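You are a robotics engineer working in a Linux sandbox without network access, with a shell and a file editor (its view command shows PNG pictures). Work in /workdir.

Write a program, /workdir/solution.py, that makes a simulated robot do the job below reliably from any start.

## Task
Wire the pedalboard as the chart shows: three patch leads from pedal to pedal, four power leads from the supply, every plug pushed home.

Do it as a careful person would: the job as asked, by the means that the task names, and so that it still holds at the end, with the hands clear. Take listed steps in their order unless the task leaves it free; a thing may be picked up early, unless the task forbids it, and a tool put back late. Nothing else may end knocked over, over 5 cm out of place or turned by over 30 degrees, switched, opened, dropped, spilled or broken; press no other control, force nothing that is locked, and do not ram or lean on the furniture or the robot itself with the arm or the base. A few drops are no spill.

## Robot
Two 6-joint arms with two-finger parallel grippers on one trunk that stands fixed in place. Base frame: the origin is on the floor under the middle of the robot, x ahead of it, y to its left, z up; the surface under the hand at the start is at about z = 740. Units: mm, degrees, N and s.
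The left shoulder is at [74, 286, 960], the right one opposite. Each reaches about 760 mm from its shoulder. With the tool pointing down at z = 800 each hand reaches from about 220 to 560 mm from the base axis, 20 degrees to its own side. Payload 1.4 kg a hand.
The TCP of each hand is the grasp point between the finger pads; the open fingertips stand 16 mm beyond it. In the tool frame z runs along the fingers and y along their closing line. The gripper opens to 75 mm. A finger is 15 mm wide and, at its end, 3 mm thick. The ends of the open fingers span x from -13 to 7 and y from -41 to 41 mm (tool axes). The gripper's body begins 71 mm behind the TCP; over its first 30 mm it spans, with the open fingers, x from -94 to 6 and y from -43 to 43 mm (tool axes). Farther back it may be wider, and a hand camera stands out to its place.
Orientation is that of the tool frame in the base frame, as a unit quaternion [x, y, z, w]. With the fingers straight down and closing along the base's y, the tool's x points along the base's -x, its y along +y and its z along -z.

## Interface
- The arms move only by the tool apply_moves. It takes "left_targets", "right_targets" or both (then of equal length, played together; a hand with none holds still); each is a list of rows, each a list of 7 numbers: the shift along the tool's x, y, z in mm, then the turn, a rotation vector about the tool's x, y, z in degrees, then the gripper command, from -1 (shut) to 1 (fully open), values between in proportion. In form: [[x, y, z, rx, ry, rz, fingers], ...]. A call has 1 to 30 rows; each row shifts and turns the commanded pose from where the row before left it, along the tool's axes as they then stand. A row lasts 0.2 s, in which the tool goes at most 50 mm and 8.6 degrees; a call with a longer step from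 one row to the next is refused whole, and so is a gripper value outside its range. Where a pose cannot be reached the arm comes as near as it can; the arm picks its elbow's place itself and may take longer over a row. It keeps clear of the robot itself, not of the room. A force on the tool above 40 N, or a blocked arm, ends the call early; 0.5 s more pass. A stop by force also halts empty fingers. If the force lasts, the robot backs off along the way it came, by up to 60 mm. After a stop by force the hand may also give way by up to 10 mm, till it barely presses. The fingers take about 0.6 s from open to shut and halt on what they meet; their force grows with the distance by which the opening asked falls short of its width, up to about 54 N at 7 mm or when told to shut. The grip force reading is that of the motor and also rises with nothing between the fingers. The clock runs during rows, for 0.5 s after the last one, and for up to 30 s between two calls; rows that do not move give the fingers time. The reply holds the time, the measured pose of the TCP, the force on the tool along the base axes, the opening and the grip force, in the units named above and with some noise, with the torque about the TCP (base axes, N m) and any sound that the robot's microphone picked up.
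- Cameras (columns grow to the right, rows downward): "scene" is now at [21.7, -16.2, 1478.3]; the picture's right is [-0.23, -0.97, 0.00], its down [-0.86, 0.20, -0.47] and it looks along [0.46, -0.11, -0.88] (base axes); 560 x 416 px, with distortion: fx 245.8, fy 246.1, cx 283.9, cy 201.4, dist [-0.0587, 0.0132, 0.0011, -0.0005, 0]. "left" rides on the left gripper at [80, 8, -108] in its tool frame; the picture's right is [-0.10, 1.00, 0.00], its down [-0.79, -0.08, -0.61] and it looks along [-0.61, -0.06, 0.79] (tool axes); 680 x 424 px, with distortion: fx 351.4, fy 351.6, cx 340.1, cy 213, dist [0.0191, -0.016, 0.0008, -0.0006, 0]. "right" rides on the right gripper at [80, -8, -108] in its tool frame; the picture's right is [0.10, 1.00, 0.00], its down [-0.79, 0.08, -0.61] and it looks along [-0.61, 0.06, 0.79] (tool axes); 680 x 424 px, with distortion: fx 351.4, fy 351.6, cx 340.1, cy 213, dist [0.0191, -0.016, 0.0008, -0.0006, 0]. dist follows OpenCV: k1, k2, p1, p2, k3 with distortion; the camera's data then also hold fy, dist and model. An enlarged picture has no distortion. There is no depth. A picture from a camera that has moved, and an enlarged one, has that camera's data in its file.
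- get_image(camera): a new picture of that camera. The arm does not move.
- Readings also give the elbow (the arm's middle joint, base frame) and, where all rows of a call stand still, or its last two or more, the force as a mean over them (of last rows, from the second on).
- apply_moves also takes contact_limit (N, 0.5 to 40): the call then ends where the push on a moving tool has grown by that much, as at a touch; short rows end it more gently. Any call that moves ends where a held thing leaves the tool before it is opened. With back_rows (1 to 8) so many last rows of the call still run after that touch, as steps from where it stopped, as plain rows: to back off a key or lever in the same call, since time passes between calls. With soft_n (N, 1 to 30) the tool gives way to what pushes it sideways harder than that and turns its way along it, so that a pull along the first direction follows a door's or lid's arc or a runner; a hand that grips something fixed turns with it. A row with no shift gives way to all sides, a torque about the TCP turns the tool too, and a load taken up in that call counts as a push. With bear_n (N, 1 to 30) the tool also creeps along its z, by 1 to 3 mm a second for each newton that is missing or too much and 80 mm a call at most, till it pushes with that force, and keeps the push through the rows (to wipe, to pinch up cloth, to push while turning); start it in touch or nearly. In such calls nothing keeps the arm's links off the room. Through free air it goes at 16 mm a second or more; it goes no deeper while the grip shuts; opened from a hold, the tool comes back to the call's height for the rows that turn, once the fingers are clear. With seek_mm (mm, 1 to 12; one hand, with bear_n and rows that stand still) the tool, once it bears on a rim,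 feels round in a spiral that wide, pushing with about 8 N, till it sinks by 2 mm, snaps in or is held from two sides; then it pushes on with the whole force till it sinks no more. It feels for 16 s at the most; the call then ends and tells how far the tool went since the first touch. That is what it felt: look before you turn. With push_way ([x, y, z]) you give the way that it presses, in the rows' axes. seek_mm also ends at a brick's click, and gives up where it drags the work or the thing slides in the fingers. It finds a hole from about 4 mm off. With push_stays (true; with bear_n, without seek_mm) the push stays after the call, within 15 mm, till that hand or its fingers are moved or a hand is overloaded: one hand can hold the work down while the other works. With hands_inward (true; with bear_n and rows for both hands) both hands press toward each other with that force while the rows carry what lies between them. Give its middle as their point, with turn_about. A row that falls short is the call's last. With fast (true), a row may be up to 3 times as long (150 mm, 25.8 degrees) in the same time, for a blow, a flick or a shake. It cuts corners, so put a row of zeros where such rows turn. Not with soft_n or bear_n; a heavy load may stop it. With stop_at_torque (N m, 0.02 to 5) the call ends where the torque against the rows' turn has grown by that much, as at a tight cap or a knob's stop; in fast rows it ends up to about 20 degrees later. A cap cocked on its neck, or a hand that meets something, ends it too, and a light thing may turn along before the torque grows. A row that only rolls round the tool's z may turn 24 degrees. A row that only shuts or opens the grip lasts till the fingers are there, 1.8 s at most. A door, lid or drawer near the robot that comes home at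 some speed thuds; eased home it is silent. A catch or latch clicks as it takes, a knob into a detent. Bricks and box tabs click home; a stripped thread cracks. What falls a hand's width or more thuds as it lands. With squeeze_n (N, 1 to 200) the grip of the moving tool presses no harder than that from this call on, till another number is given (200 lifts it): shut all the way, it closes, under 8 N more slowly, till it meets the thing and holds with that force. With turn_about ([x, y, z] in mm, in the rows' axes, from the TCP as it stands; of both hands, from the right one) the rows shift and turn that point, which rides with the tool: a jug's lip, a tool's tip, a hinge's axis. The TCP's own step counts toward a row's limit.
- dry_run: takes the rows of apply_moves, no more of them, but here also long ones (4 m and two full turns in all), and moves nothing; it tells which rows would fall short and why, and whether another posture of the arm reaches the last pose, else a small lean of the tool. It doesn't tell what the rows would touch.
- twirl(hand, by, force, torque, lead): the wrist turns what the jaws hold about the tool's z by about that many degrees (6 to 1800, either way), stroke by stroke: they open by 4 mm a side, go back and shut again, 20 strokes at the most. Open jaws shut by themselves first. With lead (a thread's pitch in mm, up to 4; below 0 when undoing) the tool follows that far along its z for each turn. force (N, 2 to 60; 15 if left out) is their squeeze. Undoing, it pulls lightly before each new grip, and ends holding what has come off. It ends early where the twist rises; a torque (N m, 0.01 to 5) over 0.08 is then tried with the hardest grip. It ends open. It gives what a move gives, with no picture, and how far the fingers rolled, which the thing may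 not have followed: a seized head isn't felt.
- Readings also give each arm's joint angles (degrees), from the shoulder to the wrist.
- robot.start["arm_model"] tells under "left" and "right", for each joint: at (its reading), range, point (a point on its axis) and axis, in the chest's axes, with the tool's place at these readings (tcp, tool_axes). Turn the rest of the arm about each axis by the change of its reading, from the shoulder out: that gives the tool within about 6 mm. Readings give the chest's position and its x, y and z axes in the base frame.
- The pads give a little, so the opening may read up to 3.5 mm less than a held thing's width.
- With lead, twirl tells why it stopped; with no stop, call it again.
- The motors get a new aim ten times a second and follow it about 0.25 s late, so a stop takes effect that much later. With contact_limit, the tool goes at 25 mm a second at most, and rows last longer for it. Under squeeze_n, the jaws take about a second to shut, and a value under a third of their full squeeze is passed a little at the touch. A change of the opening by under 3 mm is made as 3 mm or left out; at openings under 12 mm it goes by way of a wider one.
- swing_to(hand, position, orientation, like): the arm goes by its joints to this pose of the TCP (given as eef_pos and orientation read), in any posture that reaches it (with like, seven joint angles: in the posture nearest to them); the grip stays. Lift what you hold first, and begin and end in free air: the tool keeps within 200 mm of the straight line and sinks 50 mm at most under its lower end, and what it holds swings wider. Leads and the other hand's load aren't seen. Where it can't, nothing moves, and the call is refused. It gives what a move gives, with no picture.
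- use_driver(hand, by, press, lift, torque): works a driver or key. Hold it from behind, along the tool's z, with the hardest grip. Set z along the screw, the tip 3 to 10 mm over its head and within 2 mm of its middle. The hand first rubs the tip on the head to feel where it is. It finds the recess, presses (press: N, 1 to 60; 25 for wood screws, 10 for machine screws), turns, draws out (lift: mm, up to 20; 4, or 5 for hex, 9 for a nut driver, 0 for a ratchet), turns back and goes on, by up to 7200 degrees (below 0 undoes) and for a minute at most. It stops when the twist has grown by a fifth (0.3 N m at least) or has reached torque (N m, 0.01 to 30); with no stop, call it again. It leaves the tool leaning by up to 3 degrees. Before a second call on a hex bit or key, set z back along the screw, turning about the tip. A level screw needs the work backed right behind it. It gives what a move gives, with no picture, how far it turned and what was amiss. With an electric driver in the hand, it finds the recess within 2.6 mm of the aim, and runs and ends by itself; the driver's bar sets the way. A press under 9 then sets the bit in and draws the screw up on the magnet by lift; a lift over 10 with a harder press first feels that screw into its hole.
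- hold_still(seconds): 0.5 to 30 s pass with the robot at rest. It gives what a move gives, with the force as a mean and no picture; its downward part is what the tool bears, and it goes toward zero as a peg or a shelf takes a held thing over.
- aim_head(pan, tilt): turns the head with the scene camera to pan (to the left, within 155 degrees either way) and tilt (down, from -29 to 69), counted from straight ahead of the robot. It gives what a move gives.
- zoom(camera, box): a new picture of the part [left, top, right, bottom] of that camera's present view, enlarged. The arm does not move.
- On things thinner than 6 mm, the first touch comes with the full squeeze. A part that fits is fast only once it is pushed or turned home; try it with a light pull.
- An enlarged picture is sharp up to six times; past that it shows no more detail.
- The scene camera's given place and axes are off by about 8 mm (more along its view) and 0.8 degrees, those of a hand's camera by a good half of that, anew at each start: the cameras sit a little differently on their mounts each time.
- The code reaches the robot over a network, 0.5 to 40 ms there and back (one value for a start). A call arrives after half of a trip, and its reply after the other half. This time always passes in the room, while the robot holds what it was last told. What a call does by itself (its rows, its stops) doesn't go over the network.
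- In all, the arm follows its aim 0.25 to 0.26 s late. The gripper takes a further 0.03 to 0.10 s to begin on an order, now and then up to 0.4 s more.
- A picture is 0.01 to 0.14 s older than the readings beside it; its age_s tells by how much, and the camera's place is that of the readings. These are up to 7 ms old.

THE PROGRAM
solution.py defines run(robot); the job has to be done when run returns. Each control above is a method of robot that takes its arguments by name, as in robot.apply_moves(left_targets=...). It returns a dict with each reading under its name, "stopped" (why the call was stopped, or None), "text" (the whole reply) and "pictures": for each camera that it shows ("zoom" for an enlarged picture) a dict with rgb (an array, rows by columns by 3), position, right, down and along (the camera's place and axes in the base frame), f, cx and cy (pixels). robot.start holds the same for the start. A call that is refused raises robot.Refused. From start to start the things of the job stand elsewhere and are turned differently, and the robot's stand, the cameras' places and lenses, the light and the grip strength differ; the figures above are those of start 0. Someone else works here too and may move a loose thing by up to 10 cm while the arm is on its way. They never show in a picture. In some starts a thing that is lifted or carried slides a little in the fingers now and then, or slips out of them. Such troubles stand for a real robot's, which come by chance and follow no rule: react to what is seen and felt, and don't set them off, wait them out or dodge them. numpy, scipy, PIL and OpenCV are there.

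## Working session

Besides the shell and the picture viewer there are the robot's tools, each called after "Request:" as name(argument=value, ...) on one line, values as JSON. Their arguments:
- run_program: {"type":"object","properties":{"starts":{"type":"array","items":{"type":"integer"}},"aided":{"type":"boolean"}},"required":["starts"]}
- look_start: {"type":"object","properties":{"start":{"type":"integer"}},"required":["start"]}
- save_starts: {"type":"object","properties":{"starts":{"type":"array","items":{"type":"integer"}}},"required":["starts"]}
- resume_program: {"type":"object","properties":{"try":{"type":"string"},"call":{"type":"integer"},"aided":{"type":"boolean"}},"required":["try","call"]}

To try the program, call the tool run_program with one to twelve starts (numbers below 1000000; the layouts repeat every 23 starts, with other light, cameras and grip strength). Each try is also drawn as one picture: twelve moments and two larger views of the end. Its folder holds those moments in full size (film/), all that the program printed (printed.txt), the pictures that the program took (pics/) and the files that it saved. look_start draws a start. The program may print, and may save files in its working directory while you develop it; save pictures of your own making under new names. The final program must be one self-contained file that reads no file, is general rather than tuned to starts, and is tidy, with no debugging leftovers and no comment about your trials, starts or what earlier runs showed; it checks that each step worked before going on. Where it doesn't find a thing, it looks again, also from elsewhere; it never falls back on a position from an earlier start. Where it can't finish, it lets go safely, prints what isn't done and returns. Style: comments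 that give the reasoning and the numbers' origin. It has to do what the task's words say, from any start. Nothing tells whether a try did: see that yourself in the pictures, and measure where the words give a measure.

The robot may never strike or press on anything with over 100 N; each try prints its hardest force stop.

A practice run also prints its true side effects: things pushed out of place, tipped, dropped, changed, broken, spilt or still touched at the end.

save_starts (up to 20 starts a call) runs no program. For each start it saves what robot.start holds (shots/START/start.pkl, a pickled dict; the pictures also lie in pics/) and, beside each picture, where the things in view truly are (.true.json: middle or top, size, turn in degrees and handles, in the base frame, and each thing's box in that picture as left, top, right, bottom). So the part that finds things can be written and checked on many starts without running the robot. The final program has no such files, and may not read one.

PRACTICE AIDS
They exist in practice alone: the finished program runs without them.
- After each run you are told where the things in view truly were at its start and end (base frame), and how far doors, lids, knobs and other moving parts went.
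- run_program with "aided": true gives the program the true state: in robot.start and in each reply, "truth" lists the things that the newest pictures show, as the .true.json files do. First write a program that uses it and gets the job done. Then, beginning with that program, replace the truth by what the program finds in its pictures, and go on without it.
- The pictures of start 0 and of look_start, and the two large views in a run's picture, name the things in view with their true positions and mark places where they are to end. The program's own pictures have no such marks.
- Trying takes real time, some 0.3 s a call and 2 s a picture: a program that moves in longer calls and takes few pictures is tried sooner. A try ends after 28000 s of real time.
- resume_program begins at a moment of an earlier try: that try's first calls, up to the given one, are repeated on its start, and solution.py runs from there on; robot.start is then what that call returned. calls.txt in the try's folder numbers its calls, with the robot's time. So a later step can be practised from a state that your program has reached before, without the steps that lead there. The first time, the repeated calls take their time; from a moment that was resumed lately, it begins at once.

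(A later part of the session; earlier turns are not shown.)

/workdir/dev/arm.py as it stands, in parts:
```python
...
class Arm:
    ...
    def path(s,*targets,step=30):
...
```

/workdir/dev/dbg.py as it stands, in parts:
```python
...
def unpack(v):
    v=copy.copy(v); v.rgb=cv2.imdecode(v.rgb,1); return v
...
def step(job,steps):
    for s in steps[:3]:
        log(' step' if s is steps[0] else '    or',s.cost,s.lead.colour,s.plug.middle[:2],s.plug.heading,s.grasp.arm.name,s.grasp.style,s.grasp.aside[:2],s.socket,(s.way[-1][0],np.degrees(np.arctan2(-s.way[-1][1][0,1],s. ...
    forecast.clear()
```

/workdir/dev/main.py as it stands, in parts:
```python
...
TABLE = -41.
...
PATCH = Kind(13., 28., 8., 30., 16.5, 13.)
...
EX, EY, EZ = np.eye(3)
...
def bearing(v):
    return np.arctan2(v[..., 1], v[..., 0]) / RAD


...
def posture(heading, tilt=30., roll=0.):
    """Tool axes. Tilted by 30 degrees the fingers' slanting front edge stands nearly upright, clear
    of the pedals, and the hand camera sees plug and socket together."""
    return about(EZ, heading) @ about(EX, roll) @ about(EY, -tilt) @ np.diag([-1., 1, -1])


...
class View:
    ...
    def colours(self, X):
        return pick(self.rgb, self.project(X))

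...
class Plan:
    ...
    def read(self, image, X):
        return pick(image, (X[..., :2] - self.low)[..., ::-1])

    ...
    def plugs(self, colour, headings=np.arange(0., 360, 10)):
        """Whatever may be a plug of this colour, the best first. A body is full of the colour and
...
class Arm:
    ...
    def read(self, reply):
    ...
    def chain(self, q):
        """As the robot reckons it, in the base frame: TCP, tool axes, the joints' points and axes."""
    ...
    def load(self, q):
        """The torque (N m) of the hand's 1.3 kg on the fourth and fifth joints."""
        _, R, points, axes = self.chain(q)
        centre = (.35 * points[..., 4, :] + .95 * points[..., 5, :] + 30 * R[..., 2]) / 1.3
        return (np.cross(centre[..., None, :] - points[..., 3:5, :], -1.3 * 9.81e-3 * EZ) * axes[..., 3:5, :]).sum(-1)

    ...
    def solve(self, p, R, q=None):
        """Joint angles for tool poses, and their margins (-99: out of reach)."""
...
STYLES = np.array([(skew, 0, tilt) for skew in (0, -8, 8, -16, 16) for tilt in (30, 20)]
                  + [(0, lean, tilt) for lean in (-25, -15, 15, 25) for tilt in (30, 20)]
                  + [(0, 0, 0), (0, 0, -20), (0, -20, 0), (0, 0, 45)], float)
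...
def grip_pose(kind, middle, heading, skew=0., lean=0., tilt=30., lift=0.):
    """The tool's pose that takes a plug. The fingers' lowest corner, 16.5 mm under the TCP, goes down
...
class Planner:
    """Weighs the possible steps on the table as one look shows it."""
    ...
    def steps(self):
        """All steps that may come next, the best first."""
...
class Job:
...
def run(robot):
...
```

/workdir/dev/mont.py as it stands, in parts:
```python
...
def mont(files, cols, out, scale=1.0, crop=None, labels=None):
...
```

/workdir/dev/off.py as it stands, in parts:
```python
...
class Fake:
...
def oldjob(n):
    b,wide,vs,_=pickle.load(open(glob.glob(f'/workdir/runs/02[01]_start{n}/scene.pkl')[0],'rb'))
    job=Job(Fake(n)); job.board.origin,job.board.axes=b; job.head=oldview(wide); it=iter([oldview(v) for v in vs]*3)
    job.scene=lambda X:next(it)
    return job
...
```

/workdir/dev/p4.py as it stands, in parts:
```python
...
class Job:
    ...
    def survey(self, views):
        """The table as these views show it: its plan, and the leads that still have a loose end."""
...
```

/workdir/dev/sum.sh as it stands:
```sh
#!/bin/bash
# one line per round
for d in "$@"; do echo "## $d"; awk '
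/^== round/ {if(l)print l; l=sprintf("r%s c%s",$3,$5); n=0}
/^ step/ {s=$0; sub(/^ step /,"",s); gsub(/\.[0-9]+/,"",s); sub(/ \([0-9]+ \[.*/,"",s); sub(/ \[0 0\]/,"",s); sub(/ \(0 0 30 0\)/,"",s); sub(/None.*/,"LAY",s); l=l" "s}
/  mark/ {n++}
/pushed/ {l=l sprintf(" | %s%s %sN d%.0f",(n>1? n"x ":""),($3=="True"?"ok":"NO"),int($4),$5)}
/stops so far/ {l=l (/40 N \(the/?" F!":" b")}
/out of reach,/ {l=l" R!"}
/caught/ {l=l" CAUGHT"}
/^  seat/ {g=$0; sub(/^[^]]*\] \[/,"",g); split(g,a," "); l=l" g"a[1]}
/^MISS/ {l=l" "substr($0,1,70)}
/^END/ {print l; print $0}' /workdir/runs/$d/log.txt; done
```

```bash
cd /workdir/dev; ./sum.sh 046_start2 046_start11; ls /workdir/runs/046_start2 | grep -v '^d[0-9]' | head -100 | tr '\n' ' '
```

```text
## 046_start2
r1 c27 -42 white [-28 86] -88 left (0 15 30 0) LAY
r2 c46 -41 black [-32 -97] -80 left (0 15 30 0) LAY
r3 c66 10 orange [-137 96] -71 left (0 0 30 2) DRIVE OUT | ok 15N d32
r4 c114 9 orange [-191 238] 169 right (180 0 -20 2) LAY R! MISS the right arm fell short R!
r5 c143 1 orange [-134 101] -114 left (0 0 30 2) PHASE IN  | ok 10N d32
r6 c184 12 orange [-142 -85] 77 right DELAY OUT | ok 13N d31
r7 c224 15 blue [-140 -280] -82 right LAY
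r8 c243 15 blue [-99 -280] -82 right LAY
r9 c263 15 blue [-76 -282] -84 right LAY
r10 c281 15 blue [-98 -301] -86 right LAY
r11 c299 15 blue [-122 -301] -88 right LAY
r12 c318 15 blue [-97 -272] -88 right LAY
r13 c338 15 blue [-122 -273] -90 right LAY
r14 c359 15 blue [-98 -244] -90 right (180 0 30 0) LAY
r15 c378 15 blue [-72 -275] -88 right LAY
r16 c396 15 blue [-99 -276] -89 right LAY
r17 c416 15 blue [-123 -278] -91 right LAY
r18 c436 15 blue [-98 -250] -91 right LAY
r19 c455 18 blue [-151 42] 111 right (0 0 30 2) PHASE OUT | NO 12N d22
r20 c497 g-10.6 | ok 18N d30
r21 c520 0 blue [-123 -150] -78 right (0 0 20 0) DELAY IN  b b b | NO 28N d29
r22 c578 g-3.4 b b b | NO 28N d27
r23 c609 g-3.8 b b b | NO 28N d27
r24 c640 g-3.5 b b F! | NO 28N d27
r25 c671
END calls 693 t 1137.50 real 2330.79 cpu 135.68
## 046_start11
r1 c27 -44 white [-54 168] -117 left (180 0 30 0) LAY
r2 c45 6 orange [-187 -101] -94 left DRIVE OUT | ok 15N d31
r3 c93 5 orange [-176 277] 144 left (180 0 30 0) LAY
r4 c114 0 orange [-176 150] -146 left PHASE IN  | ok 15N d33
r5 c157 9 blue [-260 -88] -98 right (8 0 20 0) DELAY IN | ok 15N d32
r6 c198 2 blue [-213 137] 109 right PHASE OUT  | ok 10N d33
r7 c235 16 orange [-142 367] 95 right (0 15 30 2) DELAY OUT | ok 10N d32
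r8 c285 7 orange [-193 -158] 170 right (180 0 30 2) LAY
r9 c305 4 orange [-162 -252] -136 right (8 0 20 2) REVERB IN  | ok 13N d34
r10 c349 4 black [-133 -215] -100 right supply 4 | ok 10N d11
r11 c394 0 black [-199 -196] -85 right REVERB 9V  | ok 13N d11
r12 c434 7 black [-81 345] 77 left DRIVE 9V | ok 13N d10
r13 c482 0 black [-208 117] -88 left supply 1  | ok 10N d11
r14 c521 7 white [-184 -243] -103 right DELAY 9V | ok 10N d9
r15 c566 1 white [-186 -49] 122 right (-8 0 30 0) supply 3  | NO 23N d10
r16 c609 g-2.5 | ok 15N d11
r17 c631
END calls 635 t 971.90 real 2004.18 cpu 54.67
calls.txt ck027.pkl ck046.pkl ck066.pkl ck114.pkl ck143.pkl ck184.pkl ck224.pkl ck243.pkl ck263.pkl ck281.pkl ck299.pkl ck318.pkl ck338.pkl ck359.pkl ck378.pkl ck396.pkl ck416.pkl ck436.pkl ck455.pkl ck497.pkl ck520.pkl ck578.pkl ck609.pkl ck640.pkl ck671.pkl film film.png log.txt mk096.pkl mk167.pkl mk209.pkl mk483.pkl mk547.pkl pics plan01.png plan02.png plan03.png plan04.png plan05.png plan06.png plan07.png plan08.png plan09.png plan10.png plan11.png plan12.png plan13.png plan14.png plan15.png plan16.png plan17.png plan18.png plan19.png plan21.png plan25.png printed.txt solution.py 
```

```bash
cd /workdir/dev; cat mont.py; cat off.py; cat t6.py; df -h /workdir | tail -1; du -sh /workdir/runs
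```

```text
import sys, cv2, numpy as np
def mont(files, cols, out, scale=1.0, crop=None, labels=None):
    ims=[]
    for i,f in enumerate(files):
        im=cv2.imread(f) if isinstance(f,str) else f
        if crop: im=im[crop[1]:crop[3],crop[0]:crop[2]]
        if scale!=1: im=cv2.resize(im,None,fx=scale,fy=scale,interpolation=cv2.INTER_CUBIC if scale>1 else cv2.INTER_AREA)
        im=im.copy()
        lab=labels[i] if labels else (f[-34:] if isinstance(f,str) else str(i))
        cv2.putText(im,lab,(3,12),0,0.42,(0,0,0),3);cv2.putText(im,lab,(3,12),0,0.42,(0,255,255),1)
        ims.append(im)
    h=max(i.shape[0] for i in ims); w=max(i.shape[1] for i in ims)
    rows=(len(ims)+cols-1)//cols
    M=np.zeros((rows*h,cols*w,3),np.uint8)
    for i,im in enumerate(ims):
        M[i//cols*h:i//cols*h+im.shape[0],i%cols*w:i%cols*w+im.shape[1]]=im
    cv2.imwrite(out,M)
if __name__=='__main__':
    mont(sys.argv[4:],int(sys.argv[2]),sys.argv[1],float(sys.argv[3]))
import sys,os; os.environ['OMP_NUM_THREADS']=os.environ['OPENBLAS_NUM_THREADS']='1'
sys.path.insert(0,'/workdir/dev')
import pickle,glob,time,numpy as np,cv2,dbg,main
from main import *
from mont import mont
class Fake:
    Refused=Exception
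    def __init__(s,n): s.start=pickle.load(open(f'/workdir/shots/{n}/start.pkl','rb'))
def oldview(v):
    w=View.__new__(View); w.rgb,w.size,w.f,w.centre,w.dist,w.p,w.R=v.rgb,v.size,v.f,v.c,v.dist,v.p,v.R; return w
def oldjob(n):
    b,wide,vs,_=pickle.load(open(glob.glob(f'/workdir/runs/02[01]_start{n}/scene.pkl')[0],'rb'))
    job=Job(Fake(n)); job.board.origin,job.board.axes=b; job.head=oldview(wide); it=iter([oldview(v) for v in vs]*3)
    job.scene=lambda X:next(it)
    return job
def draw(view,kind,p,R,im=None,col=(0,255,0)):
    ends,faces=body_edges(kind); im=view.rgb[...,::-1].copy() if im is None else im
    seen=(np.einsum('ei,efi->ef',(view.p-p)@R-ends[:,0],faces)>0).any(-1)
    for a,b in view.project(p+ends@R.T)[seen]:
        for t in np.linspace(0,1,max(2,int(np.linalg.norm(a-b)/7))):
            x,y=np.round(a+t*(b-a)).astype(int)
            if 0<=x<im.shape[1] and 0<=y<im.shape[0]: im[y:y+2,x:x+2]=col
    return im
def fits(d,nums=None,out='/workdir/dev/m1.png',cols=5,h=380):
    ims=[];labs=[]
    for f in sorted(glob.glob(f'/workdir/runs/{d}*/d*_fit.pkl')):
        n=int(os.path.basename(f)[1:4])
        if nums and n not in nums: continue
        v,kind,m,A,sp,tu,p,R,s=pickle.load(open(f,'rb'))[:9]; v=dbg.unpack(v)
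        im=v.rgb[...,::-1].copy()
        if kind.width<11: im=np.uint8(255*(im/255.)**.7)
        im=draw(v,kind,p,R,im); k=h/max(im.shape[:2]); ims.append(cv2.resize(im,None,fx=k,fy=k,interpolation=cv2.INTER_AREA)); labs.append('%d %.2f'%(n,s))
    mont(ims,cols,out,labels=labs)
from off import *
main.board_shift=lambda v,r:(np.zeros(3),0.)
for n in map(int,sys.argv[1:]):
    job=oldjob(n); t=time.time(); plan,leads=job.survey(); t1=time.time()
    P=Planner(job.arms,plan,leads,job.seated,job.misses); st=P.steps(); print('##',n,round(t1-t,1),round(time.time()-t1,1))
    dbg.step(job,st)
/dev/vda        252G  4.0G   78G   5% /
2.3G	/workdir/runs
```

```bash
cd /workdir/dev; R=/workdir/runs/046_start2; python mont.py m1.png 2 1 $R/plan01.png $R/plan03.png $R/plan04.png $R/plan05.png $R/plan06.png $R/plan07.png $R/plan19.png $R/plan25.png; sed -n '/round 6 /,/round 8 /p' $R/log.txt | cut -c1-200 | head -90
```

```text
== round 6 call 184 t 286.00 real 438.69
slid ([0.1 0.0 0.0] -0.01)
 lead orange None 1 (([-176.0 -268.0] -100 1.17) ([-143.0 -85.0] 77 1.16))
 lead blue None 4 (([-140.0 -280.0] -83 1.19) ([-181.0 57.0] 97 1.11))
 lead white None 3 (([-72.0 -15.0] 93 1.15) ([-64.0 -233.0] -88 1.11))
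 lead white None 9 (([-39.0 293.0] 57 1.19) ([-99.0 88.0] -88 1.16))
 lead black None 2 (([-33.0 -305.0] -88 1.09) ([-36.0 -1.0] 87 1.05))
 lead black None 11 (([-99.0 -99.0] -89 1.06) ([-72.0 207.0] 89 0.93))
   <d022>
 step 12.48 orange [-142.9 -85.0] 77.23 right (0.00 0.00 30.00 0.00) [0.0 0.0] DELAY OUT (0 [-95.6 -140.3] [-184.1 -225.0] -142.00)
    or 12.74 orange [-142.9 -85.0] 77.23 right (0.00 0.00 30.00 0.00) [0.0 0.0] REVERB IN (0 [-95.6 -169.7] [-184.1 -225.0] -142.00)
    or 13.29 blue [-181.2 57.0] 97.04 right (0.00 -15.00 30.00 2.50) [0.0 0.0] PHASE OUT (0 [-108.4 89.7] [-144.3 -195.3] -98.41)
  look right 9 [0.5 0.0 0.5] [-0.1 -0.1 0.0] res [0.4 0.0 0.3] 2
  near (([0.6 7.0] 1.49 1.16))
   <d023>
   <d024>
  hover [1.6 0.8 0.4] [-0.2 -0.0 -0.6] z -0.63 [-0.5 1.1 1.3] 2.20
     settle [-1.5 0.6 -6.7] [-0.1 0.4 0.3]
     settle [1.7 1.6 1.2] [0.1 -0.3 -0.1]
     settle [-1.4 -0.4 -0.5] [-0.1 0.0 -0.1]
     settle [-1.4 -0.4 -14.5] [-0.1 0.0 -0.1]
     settle [-0.7 -1.0 -2.0] [-0.2 0.2 -0.0]
  down [-0.9 0.6 -1.6] (-1.60 -2.60 10.50)
  grip 12.00 [0.5 0.4 1.4]
  lags (3)
   <d025>
  hold [-0.5 -0.3 0.1] [0.0 -0.0 0.2] 2.12 at [8.0 -0.3 -12.1] 12.00
  lags (3 2 3 1 1)
  look right 26 [-0.1 0.0 -0.1] [0.1 -0.0 -0.0] res [-0.1 -0.0 -0.1] 1
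  target [0.1 -0.1 -0.0]
   <d026>
  hold [0.8 -0.5 0.7] [-0.2 -0.0 -0.0] 2.32 at [9.0 -0.8 -11.5] 12.00
     settle [2.9 -2.6 -1.4] [-0.2 0.0 -0.3]
     settle [0.2 0.4 1.2] [0.2 0.1 0.2]
     step -4 [-3.0 -1.4 0.1]
     step -2.50 [-3.2 0.0 -0.1]
     step -1 [-0.1 -0.6 0.9]
  mark 209
    F 1.50 [7.3 -0.6 0.3] [-0.1 -0.4 -0.2]
    F 1.50 [11.5 -0.8 -0.2] [-0.1 -0.4 -0.2]
    F 1.50 [12.3 -0.7 -0.7] [-0.3 0.4 -0.1]
    F 4.50 [15.0 -1.2 -0.1] [-0.6 0.4 -0.2]
    F 7.50 [18.5 0.0 -0.1] [-0.2 0.2 0.0]
  brace 21.87 50.00 15.00 0.00 give 0.36 apart 118.23 q [40.1 56.0 57.6 50.3 83.6 -6.8] 0.36
    F 10.50 [21.1 -0.3 -0.2] [0.2 -0.0 0.5] [-2.3 4.6 2.3]
  ! (heard: snap)
    F 13.00 [31.1 -0.4 1.5] [-0.2 -1.6 0.1] [-1.1 3.3 2.7]
    F 13.00 [30.8 -1.0 -0.3] [-0.5 1.0 0.2] [-0.8 3.2 2.3]
    F 1.50 [31.0 -0.8 -0.0] [-0.2 0.5 0.1] [-0.8 3.0 1.7]
  pushed -168.13 True 13.00 30.98
== round 7 call 224 t 346.30 real 548.12
slid ([0.2 0.0 0.0] -0.00)
 lead orange DELAY OUT 2 (([-178.0 -224.0] -149 1.10))
 lead blue None 5 (([-140.0 -280.0] -83 1.19) ([-181.0 57.0] 97 1.13))
 lead white None 5 (([-72.0 -15.0] 93 1.15) ([-64.0 -233.0] -88 1.11))
 lead white None 8 (([-39.0 293.0] 56 1.19) ([-99.0 88.0] -88 1.15))
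 lead black None 5 (([-33.0 -305.0] -88 1.08) ([-36.0 -1.0] 87 1.04))
 lead black None 11 (([-99.0 -99.0] -90 1.05) ([-72.0 206.0] 89 0.94))
   <d027>
 step 15.27 blue [-140.3 -280.5] -82.89 right (0.00 0.00 30.00 0.00) [0.0 0.0] None ([-101.1 -271.5 -23.8] -82.89)
    or 15.87 blue [-140.3 -280.5] -82.89 left (0.00 0.00 45.00 0.00) [0.0 0.0] None ([-101.4 -269.0 -24.8] -82.89)
    or 16.18 blue [-140.3 -280.5] -82.89 right (180.00 0.00 20.00 0.00) [0.0 0.0] None ([-99.3 -285.9 -23.8] 97.11)
  no marks right 0
  near (([0.2 -4.4] -0.08 1.00))
   <d028>
   <d029>
  hover [0.1 -0.2 -0.2] [0.8 0.2 -1.2] z -1.19 [-0.4 0.6 -0.2] 2.33
     settle [0.1 0.4 -7.6] [-0.3 0.2 -0.3]
     settle [2.5 -0.8 2.8] [-0.1 -0.3 0.3]
     settle [1.1 -0.3 -0.8] [0.1 -0.2 0.1]
     settle [1.1 -0.3 -14.8] [0.1 -0.2 0.1]
     settle [-0.5 0.8 -1.6] [0.1 0.1 -0.3]
  down [-0.9 -0.5 -1.4] (-2.30 0.20 6.60)
  grip 12.00 [1.1 1.4 1.5]
  lags (4 3)
  lags (3 3)
     settle [-2.1 1.3 -11.3] [0.2 0.4 -0.2]
== round 8 call 243 t 376.90 real 587.88
```

View /workdir/dev/m1.png

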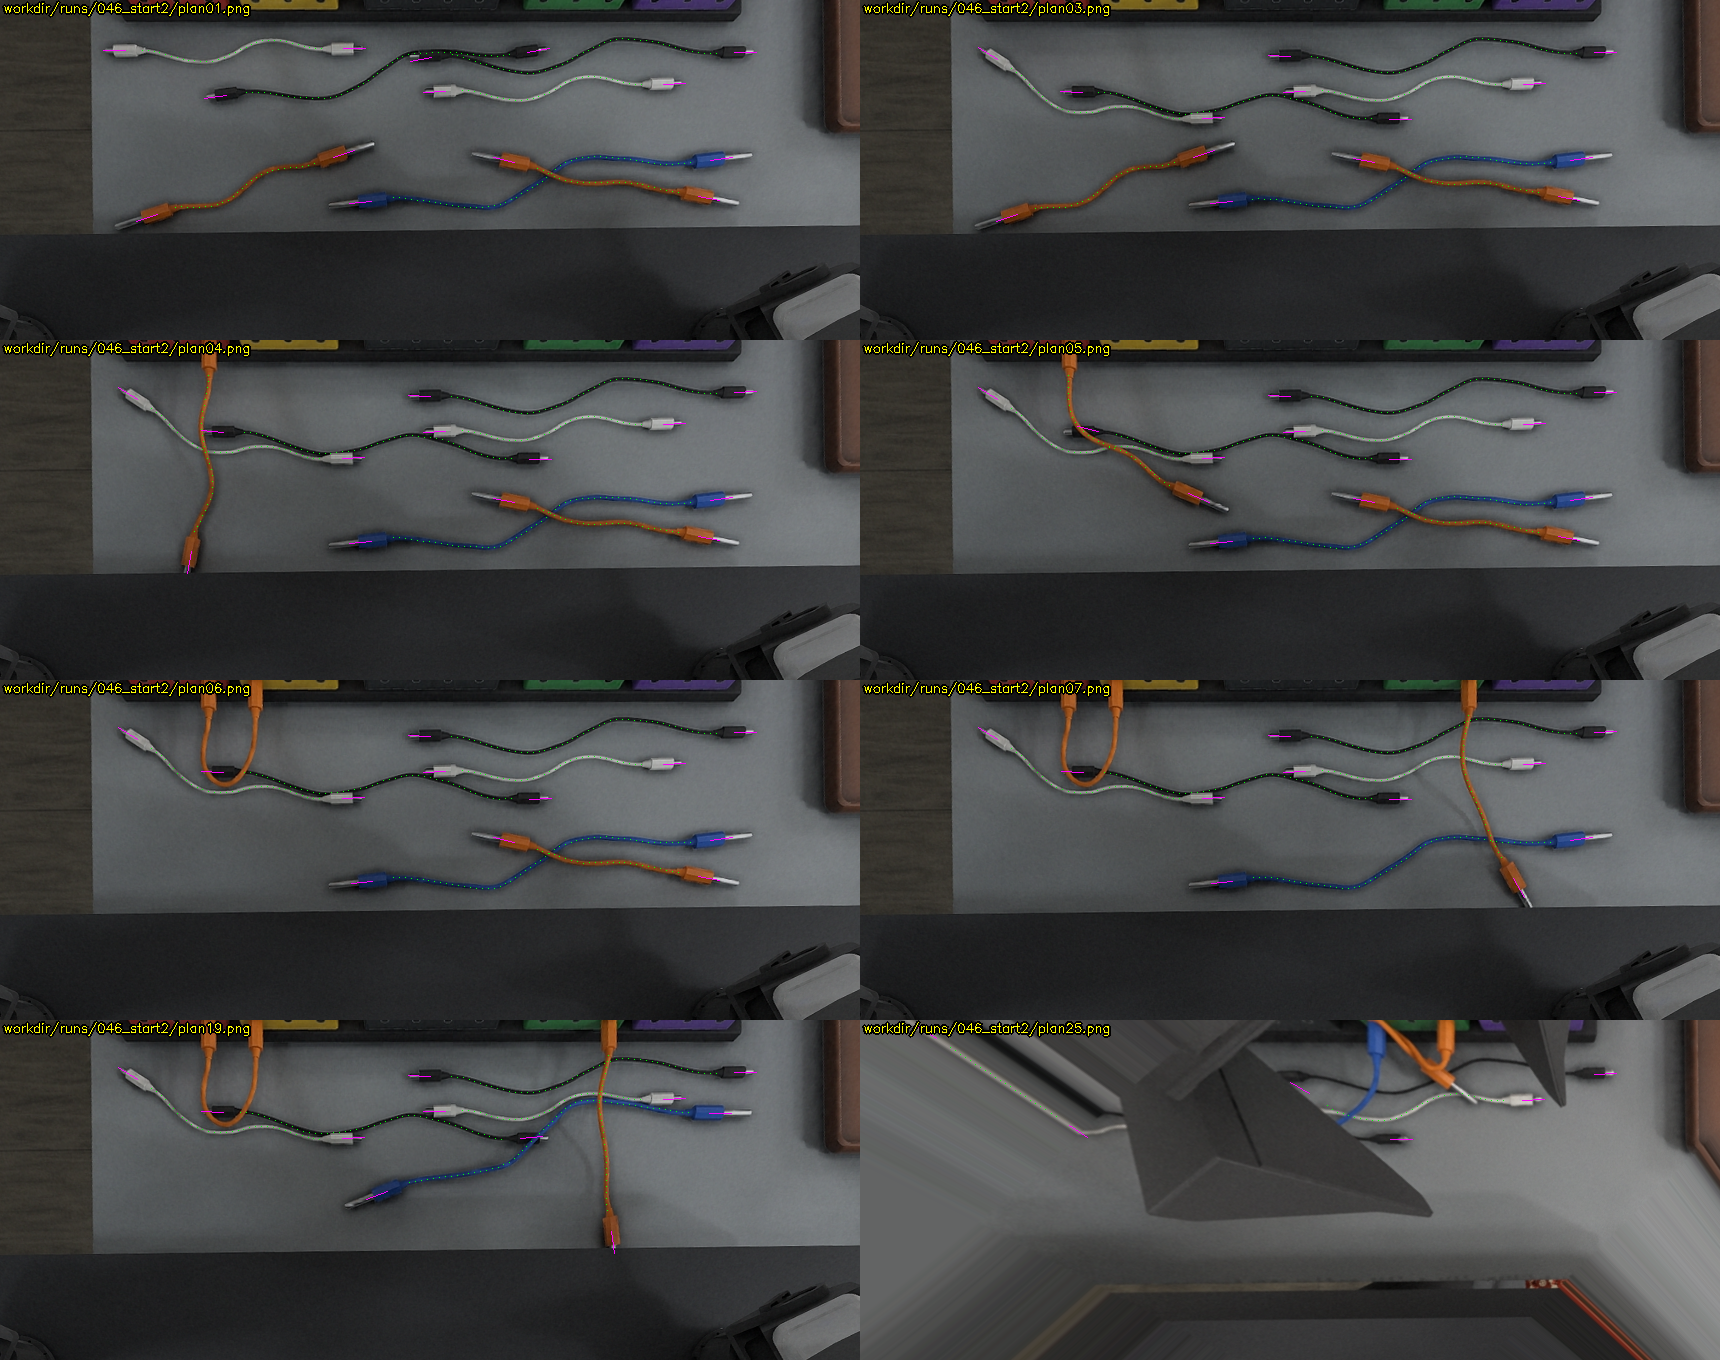

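```bash
cd /workdir/dev; R=/workdir/runs/046_start11; python mont.py m1.png 2 1 $R/plan01.png $R/plan02.png $R/plan07.png $R/plan12.png $R/plan14.png $R/plan17.png; sed -n '/round 17 /,$p' $R/log.txt | cut -c1-200 | head -40; tail -8 $R/calls.txt | cut -c1-200
```

```text
== round 17 call 631 t 971.90 real 2000.71
slid ([0.7 -0.2 0.0] 0.03)
   <d079>
slid ([0.7 -0.1 0.0] 0.03)
   <d080>
END calls 635 t 971.90 real 2004.18 cpu 54.67
628 964.5 s apply_moves
629 965.9 s apply_moves
630 967.0 s apply_moves
631 971.9 s apply_moves
632 971.9 s zoom
633 971.9 s zoom
634 972.3 s zoom
635 972.3 s zoom
```

View /workdir/dev/m1.png

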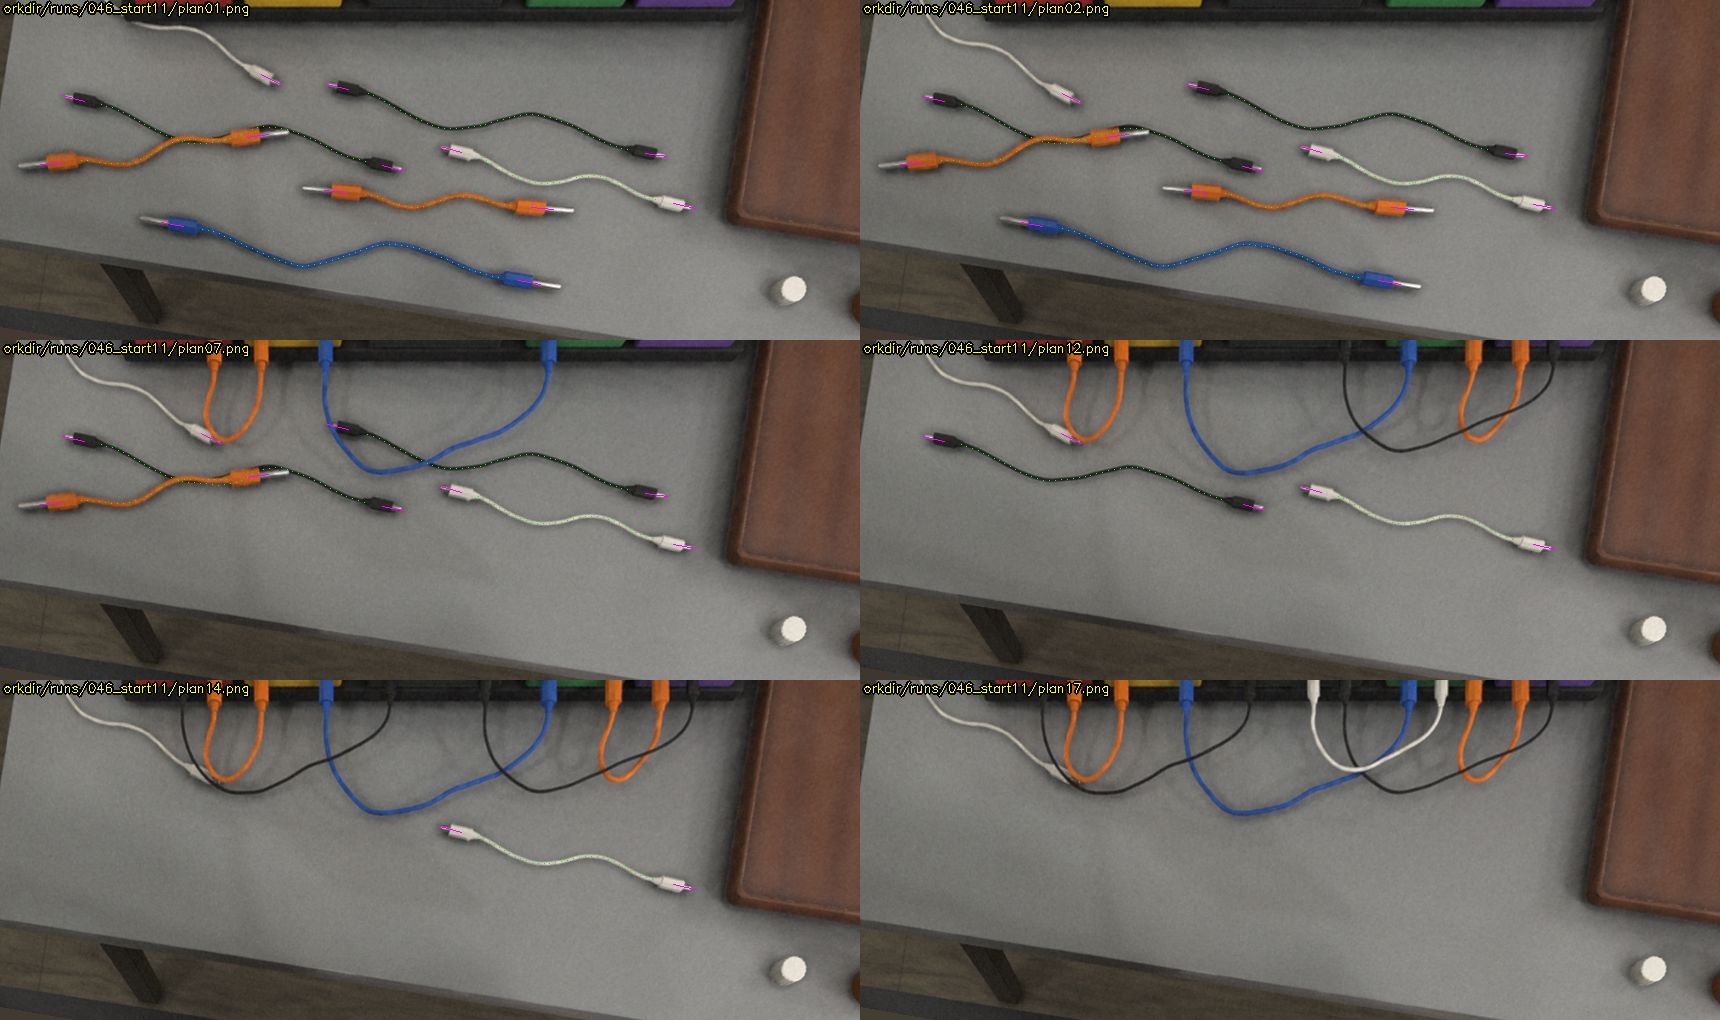

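```bash
cd /workdir/dev; cat >> off.py <<'E'
def state(run,rnd):
    """job, views of the survey of this round"""
    d=f'/workdir/runs/{run}/'; L=open(d+'log.txt').read().split('== round ')
    blk=[b for b in L if b.startswith(f'{rnd} ')][0]; call=int(blk.split()[2])
    import re
    n=[int(x) for x in re.findall(r'<d(\d+)>',blk) if os.path.exists(d+'d%s_survey.pkl'%x)][0]
    job,_=pickle.load(open(d+'ck%03d.pkl'%call,'rb')); vs,seated,leads=pickle.load(open(d+'d%03d_survey.pkl'%n,'rb'))[:3]
    fresh=Job(Fake(int(run.split('start')[1])%23))
    for k,v in fresh.__dict__.items(): job.__dict__.setdefault(k,v)
    return job,[dbg.unpack(v) for v in vs]
def plan_at(run,rnd):
    job,vs=state(run,rnd); t=time.time(); plan,leads=job.survey(vs); t1=time.time()
    P=Planner(job.arms,vs[0],plan,leads,job.seated,job.misses); st=P.steps(); print('##',run,rnd,round(t1-t,1),round(time.time()-t1,1))
    if st: dbg.step(job,st)
    return job,P,st
E
ls ../shots | tr '\n' ' '; cat > t7.py <<'E'
from off import *
job,P,st=plan_at('046_start2',7)
lead=P.leads[0]; plug=lead.plugs[0]; kind=PATCH
print(job.board.origin, bearing(job.board.axes[:,0]))
for arm in job.arms:
  for bw in (0,1):
    middle=plug.middle*[1,1,0]+(TABLE+6.5)*EZ
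    p,R=grip_pose(kind,middle,np.array(plug.heading),*(STYLES+[180*bw,0,0]).T)
    q,m=arm.solve(p,R)
    print(arm.name,bw)
    for s,qq,mm in zip(STYLES,q,m):
        if s[0] in(0,16,-16): 
            pp,RR=arm.chain(qq)[:2]; room=(pp+arm.BULK*[1,arm.side,1]@RR.T-arm.PLATE)[:,::2].max(-1).min()
            print(s,qq,round(mm,1),round(room))
print(job.arms[0].limits)
job,vs=state('046_start11',17)
for y, heading in ((140, 0), (60, 40), (230, -40)):
  for arm in job.arms:
    print(arm.solve(np.array([-130, y * arm.side, 150.]), posture(heading * arm.side, -20.)))
E
python t7.py
```

```text
0 1 10 11 12 13 14 15 16 17 18 19 2 20 21 22 3 4 5 6 7 8 9  lead orange DELAY OUT 2 (([-178.0 -224.0] -149 1.10))
 lead blue None 5 (([-140.0 -280.0] -83 1.19) ([-181.0 57.0] 97 1.13))
 lead white None 5 (([-72.0 -15.0] 93 1.15) ([-64.0 -233.0] -88 1.11))
 lead white None 8 (([-39.0 293.0] 56 1.19) ([-99.0 88.0] -88 1.15))
 lead black None 5 (([-33.0 -305.0] -88 1.08) ([-36.0 -1.0] 87 1.04))
 lead black None 11 (([-99.0 -99.0] -90 1.05) ([-72.0 206.0] 89 0.94))
## 046_start2 7 2.3 3.5
 step 15.27 blue [-140.3 -280.5] -82.89 right (0.00 0.00 30.00 0.00) [0.0 0.0] None ([-101.1 -271.5 -23.8] -82.89)
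    or 15.87 blue [-140.3 -280.5] -82.89 left (0.00 0.00 45.00 0.00) [0.0 0.0] None ([-101.4 -269.0 -24.8] -82.89)
    or 16.18 blue [-140.3 -280.5] -82.89 right (180.00 0.00 20.00 0.00) [0.0 0.0] None ([-99.3 -285.9 -23.8] 97.11)
[390.4 -62.2 781. ] -1.3489027647683878
left 0
[ 0.  0. 30.] [ 68.9  80.4  25.   66.4  56.2 -75.7] -99.0 -18
[ 0.  0. 20.] [ 71.6  79.8  25.   68.3  66.4 -74. ] -99.0 -29
[-16.   0.  30.] [ 69.   80.4  25.   75.4  57.  -94. ] -99.0 -23
[-16.   0.  20.] [ 71.6  79.9  25.   73.9  66.4 -91.1] -99.0 -32
[16.  0. 30.] [ 69.4  80.4  25.   57.9  58.9 -57.4] -99.0 -14
[16.  0. 20.] [ 71.8  79.8  25.   62.8  68.2 -57. ] -99.0 -26
[  0. -25.  30.] [ 68.3  80.4  25.   86.9  59.5 -76.1] -99.0 -20
[  0. -25.  20.] [ 70.5  80.1  25.   88.   67.4 -75.3] -99.0 -23
[  0. -15.  30.] [ 68.5  80.3  25.   80.2  57.6 -76.2] -99.0 -16
[  0. -15.  20.] [ 70.9  80.   25.   81.6  66.5 -74.9] -99.0 -24
[ 0. 15. 30.] [ 69.8  69.9  47.1  40.5  58.8 -75.6] -12.4 -25
[ 0. 15. 20.] [ 72.7  71.9  41.7  45.3  69.6 -73.5] -16.8 -34
[ 0. 25. 30.] [ 70.4  60.2  70.2  17.2  60.9 -75.7] -16.3 -33
[ 0. 25. 20.] [ 73.5  60.8  67.4  20.9  72.3 -73.7] -21.4 -43
[0. 0. 0.] [ 77.4  80.3  25.   72.3  86.  -69.6] -99.0 -55
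[  0.   0. -20.] [ 82.2  82.5  25.   77.2 103.  -64.6] -99.0 -78
[  0. -20.   0.] [ 75.6  80.4  25.   87.1  82.4 -72.3] -99.0 -42
[ 0.  0. 45.] [ 64.7  82.3  25.   64.2  40.7 -78.7] -99.0 -3
left 1
[ 0.  0. 30.] [ 78.3  80.3  25.   81.8 112.4 113. ] -99.0 -53
[ 0.  0. 20.] [ 75.9  79.9  25.   78.4 104.2 109.7] -99.0 -36
[-16.   0.  30.] [ 78.7  80.3  25.   74.2 115.1  95.9] -99.0 -55
[-16.   0.  20.] [ 76.   79.8  25.   73.1 105.4  93.1] -99.0 -37
[16.  0. 30.] [ 77.7  80.3  25.   87.7 108.1 128.9] -99.0 -49
[16.  0. 20.] [ 75.6  79.9  25.   82.8 101.7 125.8] -99.0 -38
[  0. -25.  30.] [ 76.1  80.2  25.   94.8 103.1 106.5] -99.0 -47
[  0. -25.  20.] [ 74.1  80.2  25.   93.4  96.7 105.1] -99.0 -44
[  0. -15.  30.] [ 76.9  80.1  25.   90.6 106.3 108.9] -99.0 -46
[  0. -15.  20.] [ 74.7  80.   25.   88.5  99.2 106.9] -99.0 -41
[ 0. 15. 30.] [ 80.   80.4  25.   70.1 119.2 116.5] -99.0 -55
[ 0. 15. 20.] [ 77.4  79.8  25.   65.4 109.7 111.9] -99.0 -35
[ 0. 25. 30.] [ 81.1  76.6  34.4  56.5 123.2 118. ] -28.0 -56
[ 0. 25. 20.] [ 78.4  68.   51.4  42.  113.2 112.5] -20.4 -41
[0. 0. 0.] [ 70.   80.4  25.   72.4  85.8 103.6] -99.0 -11
[  0.   0. -20.] [64.4 83.  25.  67.8 65.8 98.7] -99.0 4
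[  0. -20.   0.] [ 69.4  80.8  25.   87.9  83.3 102.3] -99.0 -28
[ 0.  0. 45.] [ 81.9  81.5  25.   87.6 122.7 118.9] -99.0 -76
right 0
[ 0.  0. 30.] [ 13.8  20.5 143.8  42.2  98.9 167.7] -49.7 -16
[ 0.  0. 20.] [ 11.1  11.9 152.5  32.   97.2 164. ] -46.0 -26
[-16.   0.  30.] [  9.8  21.2 143.   43.4  93.  178.1] -60.1 -9
[-16.   0.  20.] [  9.   12.4 152.   33.   92.6 177.1] -59.1 -20
[16.  0. 30.] [ 17.7  19.  145.7  39.6 104.6 156.7] -38.7 -19
[16.  0. 20.] [ 13.1  10.8 153.7  29.9 101.6 150.5] -32.5 -27
[  0. -25.  30.] [ -4.2  30.5 133.6  51.9  89.9 140.5] -22.5 4
[  0. -25.  20.] [ -9.1  24.6 140.6  43.6  85.8 136.9] -18.9 -8
[  0. -15.  30.] [  2.1  25.  138.6  47.2  93.1 150.5] -32.5 -4
[  0. -15.  20.] [ -2.2  17.9 146.3  38.1  89.7 146.7] -28.7 -15
[ 0. 15. 30.] [ 27.1  20.6 145.6  41.5 105.3 186.8] -68.8 -28
[ 0. 15. 20.] [ 27.   11.7 154.6  30.9 105.9 184.1] -66.1 -37
[ 0. 25. 30.] [ 35.8  24.2 144.6  42.8 109.1 199.9] -81.9 -36
[ 0. 25. 20.] [ 37.6  16.2 153.6  32.2 111.2 198.2] -80.2 -44
[0. 0. 0.] [  0.6  -3.6 170.9  10.1  90.8 152.4] -34.4 -48
[  0.   0. -20.] [-24.1   5.4 185.8 -26.   74.8 129.3] -32.6 -65
[  0. -20.   0.] [-19.5  11.7 158.3  22.9  78.2 130.6] -19.2 -38
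[ 0.  0. 45.] [ 16.8  34.7 129.6  57.5 100.3 172.3] -54.3 4
right 1
[ 0.  0. 30.] [ -2.6 -11.8 180.3 -17.3  75.  -27.1] -31.3 -63
[ 0.  0. 20.] [  4.3  -6.6 172.5  -6.9  82.1 -22.6] -22.6 -45
[-16.   0.  30.] [  5.  -13.9 182.4 -21.2  86.1  -5.9] -31.6 -63
[-16.   0.  20.] [  7.1  -7.4 173.4  -8.8  88.3  -4.7] -22.9 -46
[16.  0. 30.] [ -8.   -7.9 176.2  -9.7  66.8 -48.3] -24.8 -50
[16.  0. 20.] [  1.9  -5.1 170.7  -3.1  76.9 -40.5] -21.9 -44
[  0. -25.  30.] [-26.1  10.7 161.4   7.2  52.6 -48.2] -29.6 -59
[  0. -25.  20.] [-18.9  12.6 156.   13.9  59.6 -44. ] -23.6 -47
[  0. -15.  30.] [-19.2   0.4 169.7  -3.4  59.1 -40.4] -31.5 -63
[  0. -15.  20.] [-11.6   3.3 163.5   4.6  66.6 -35.9] -24.1 -48
[ 0. 15. 30.] [ 23.4 -15.3 185.6 -25.4 100.  -11.4] -31.3 -63
[ 0. 15. 20.] [ 25.7  -8.8 176.5 -12.3 103.1  -7.4] -22.9 -46
[ 0. 25. 30.] [ 42.3  -3.4 185.2 -32.5 118.1   0.6] -33.0 -66
[ 0. 25. 20.] [ 40.5  -2.  175.8 -14.1 117.5   3.8] -25.0 -50
[0. 0. 0.] [ 12.8  10.8 154.5  11.9  90.7 -15.4] -8.4 -17
[  0.   0. -20.] [ 17.   29.6 135.8  31.6  95.2 -10.5] 0.2 0
[  0. -20.   0.] [ -2.9  19.4 145.3  23.9  74.1 -32.7] -8.2 -16
[ 0.  0. 45.] [-22.3  18.  191.1 -63.2  56.6 -40.8] -40.4 -81
[[-148.  173.]
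 [ -88.  118.]
 [   2.  175.]
 [ -88.   88.]
 [   2.  178.]
 [-118.  118.]]
(array([ 29.5,  64.3,  23.9, 106.9,  74.6,  33.7]), array(-99.))
(array([ 10.3,  57. ,  37.8, 103.4,  90.9,  -2. ]), array(-15.4))
(array([32.8, 54.9, 40.9, 86.4, 67.1, 78.2]), array(1.6))
(array([12.5, 45.9, 57.5, 89.6, 77.6, 38.6]), array(-1.6))
(array([ 28.8,  51.9,  47.5, 100.3,  87.8,  -5.4]), array(-12.3))
(array([  6.9,  45.9,  57.6,  89.7, 104.8, -43.5]), array(-1.7))
```

```bash
cd /workdir/dev; R=/workdir/runs/046_start2; sed -n '/round 4 /,/round 5 /p' $R/log.txt | cut -c1-330; cat $R/printed.txt | cut -c1-300; ls $R/pics | wc -l;  ls $R/film
```

```text
== round 4 call 114 t 186.50 real 272.51
slid ([0.1 0.0 0.0] -0.00)
 lead orange None 1 (([-176.0 -268.0] -100 1.17) ([-143.0 -85.0] 77 1.16))
 lead orange DRIVE OUT 3 (([-192.0 238.0] 169 1.06))
 lead blue None 4 (([-140.0 -280.0] -83 1.19) ([-181.0 58.0] 97 1.10))
 lead white None 3 (([-72.0 -15.0] 93 1.14) ([-64.0 -233.0] -88 1.10))
 lead white None 7 (([-39.0 293.0] 57 1.19) ([-99.0 88.0] -88 1.16))
 lead black None 2 (([-33.0 -305.0] -88 1.10) ([-36.0 -1.0] 87 1.05))
 lead black None 6 (([-99.0 -99.0] -90 1.08) ([-72.0 207.0] 87 1.04))
   <d013>
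 step 9.66 orange [-191.6 238.5] 169.23 right (180.00 0.00 -20.00 2.50) [0.0 0.0] None ([-135.4 88.2 -21.3] 60.00)
    or 9.72 orange [-191.6 238.5] 169.23 left (180.00 0.00 -20.00 2.50) [0.0 0.0] None ([-135.4 88.2 -21.3] 60.00)
  no marks right 0
  near (([0.6 2.4] -2.92 1.15))
   <d014>
   <d015>
   <d016>
  hover [1.0 -2.3 9.6] [1.0 -2.3 8.6] [-3.1 0.1 8.6] z 8.64 [-3.7 6.1 -2.6] 2.29
     settle [0.4 0.1 -2.1] [0.7 -0.1 -0.2]
     settle [1.1 0.2 -0.4] [-0.1 -0.1 -0.0]
     settle [1.1 0.2 -14.4] [-0.1 -0.1 -0.0]
     settle [-0.2 2.5 4.8] [0.6 -0.4 0.3]
  down [0.6 2.7 -3.6] (-0.70 -2.70 0.10)
  grip 11.70 [0.2 -3.3 2.9]
  lags (2)
  lags (6 5 4 8 8)
     settle [-1.3 -7.5 -11.0] [-1.4 0.6 0.2]
  ! (right hand out of reach, approached as far as the arm can: row 1 (row 1: the arm can't take that pose from this posture; short by 0.0 mm and 3.0 degrees))
MISS the right arm fell short
  ! (right hand out of reach, approached as far as the arm can: row 3 (row 3: joint 4 at its end (1 is at the shoulder); short by 10.0 mm and 0.0 degrees))
== round 5 call 143 t 224.90 real 326.76
Once more, for the right arm fell short
right arm: the right arm fell short
No loose plug can be taken.
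Not done: DELAY IN, REVERB IN, DRIVE 9V, supply 1, PHASE 9V, supply 2, supply 3, DELAY 9V, supply 4, REVERB 9V
calls 693 real 2331
290
00_0s.png
01_38s.png
02_79s.png
03_127s.png
04_187s.png
05_262s.png
06_377s.png
07_537s.png
08_740s.png
09_871s.png
10_1024s.png
11_1138s.png
```

```bash
cd /workdir/dev; cat > t8.py <<'E'
from off import *
main.board_shift=lambda v,r:(np.zeros(3),0.)
ims=[]
for n in range(23):
    job=oldjob(n); v=job.head
    x,y=np.mgrid[-360:200:2,-520:520:2]; X=np.dstack([x,y,np.full(x.shape,-35.5)])
    im=v.colours(X)[::-1,::-1,::-1].copy()
    cv2.rectangle(im,(int((520-430)/2),int((200-20)/2)),(int((520+430)/2),int((200+320)/2)),(0,255,0),1)
    ims.append(im)
mont(ims,4,'m1.png',0.95)
E
python t8.py
```

```text
(no output)
```

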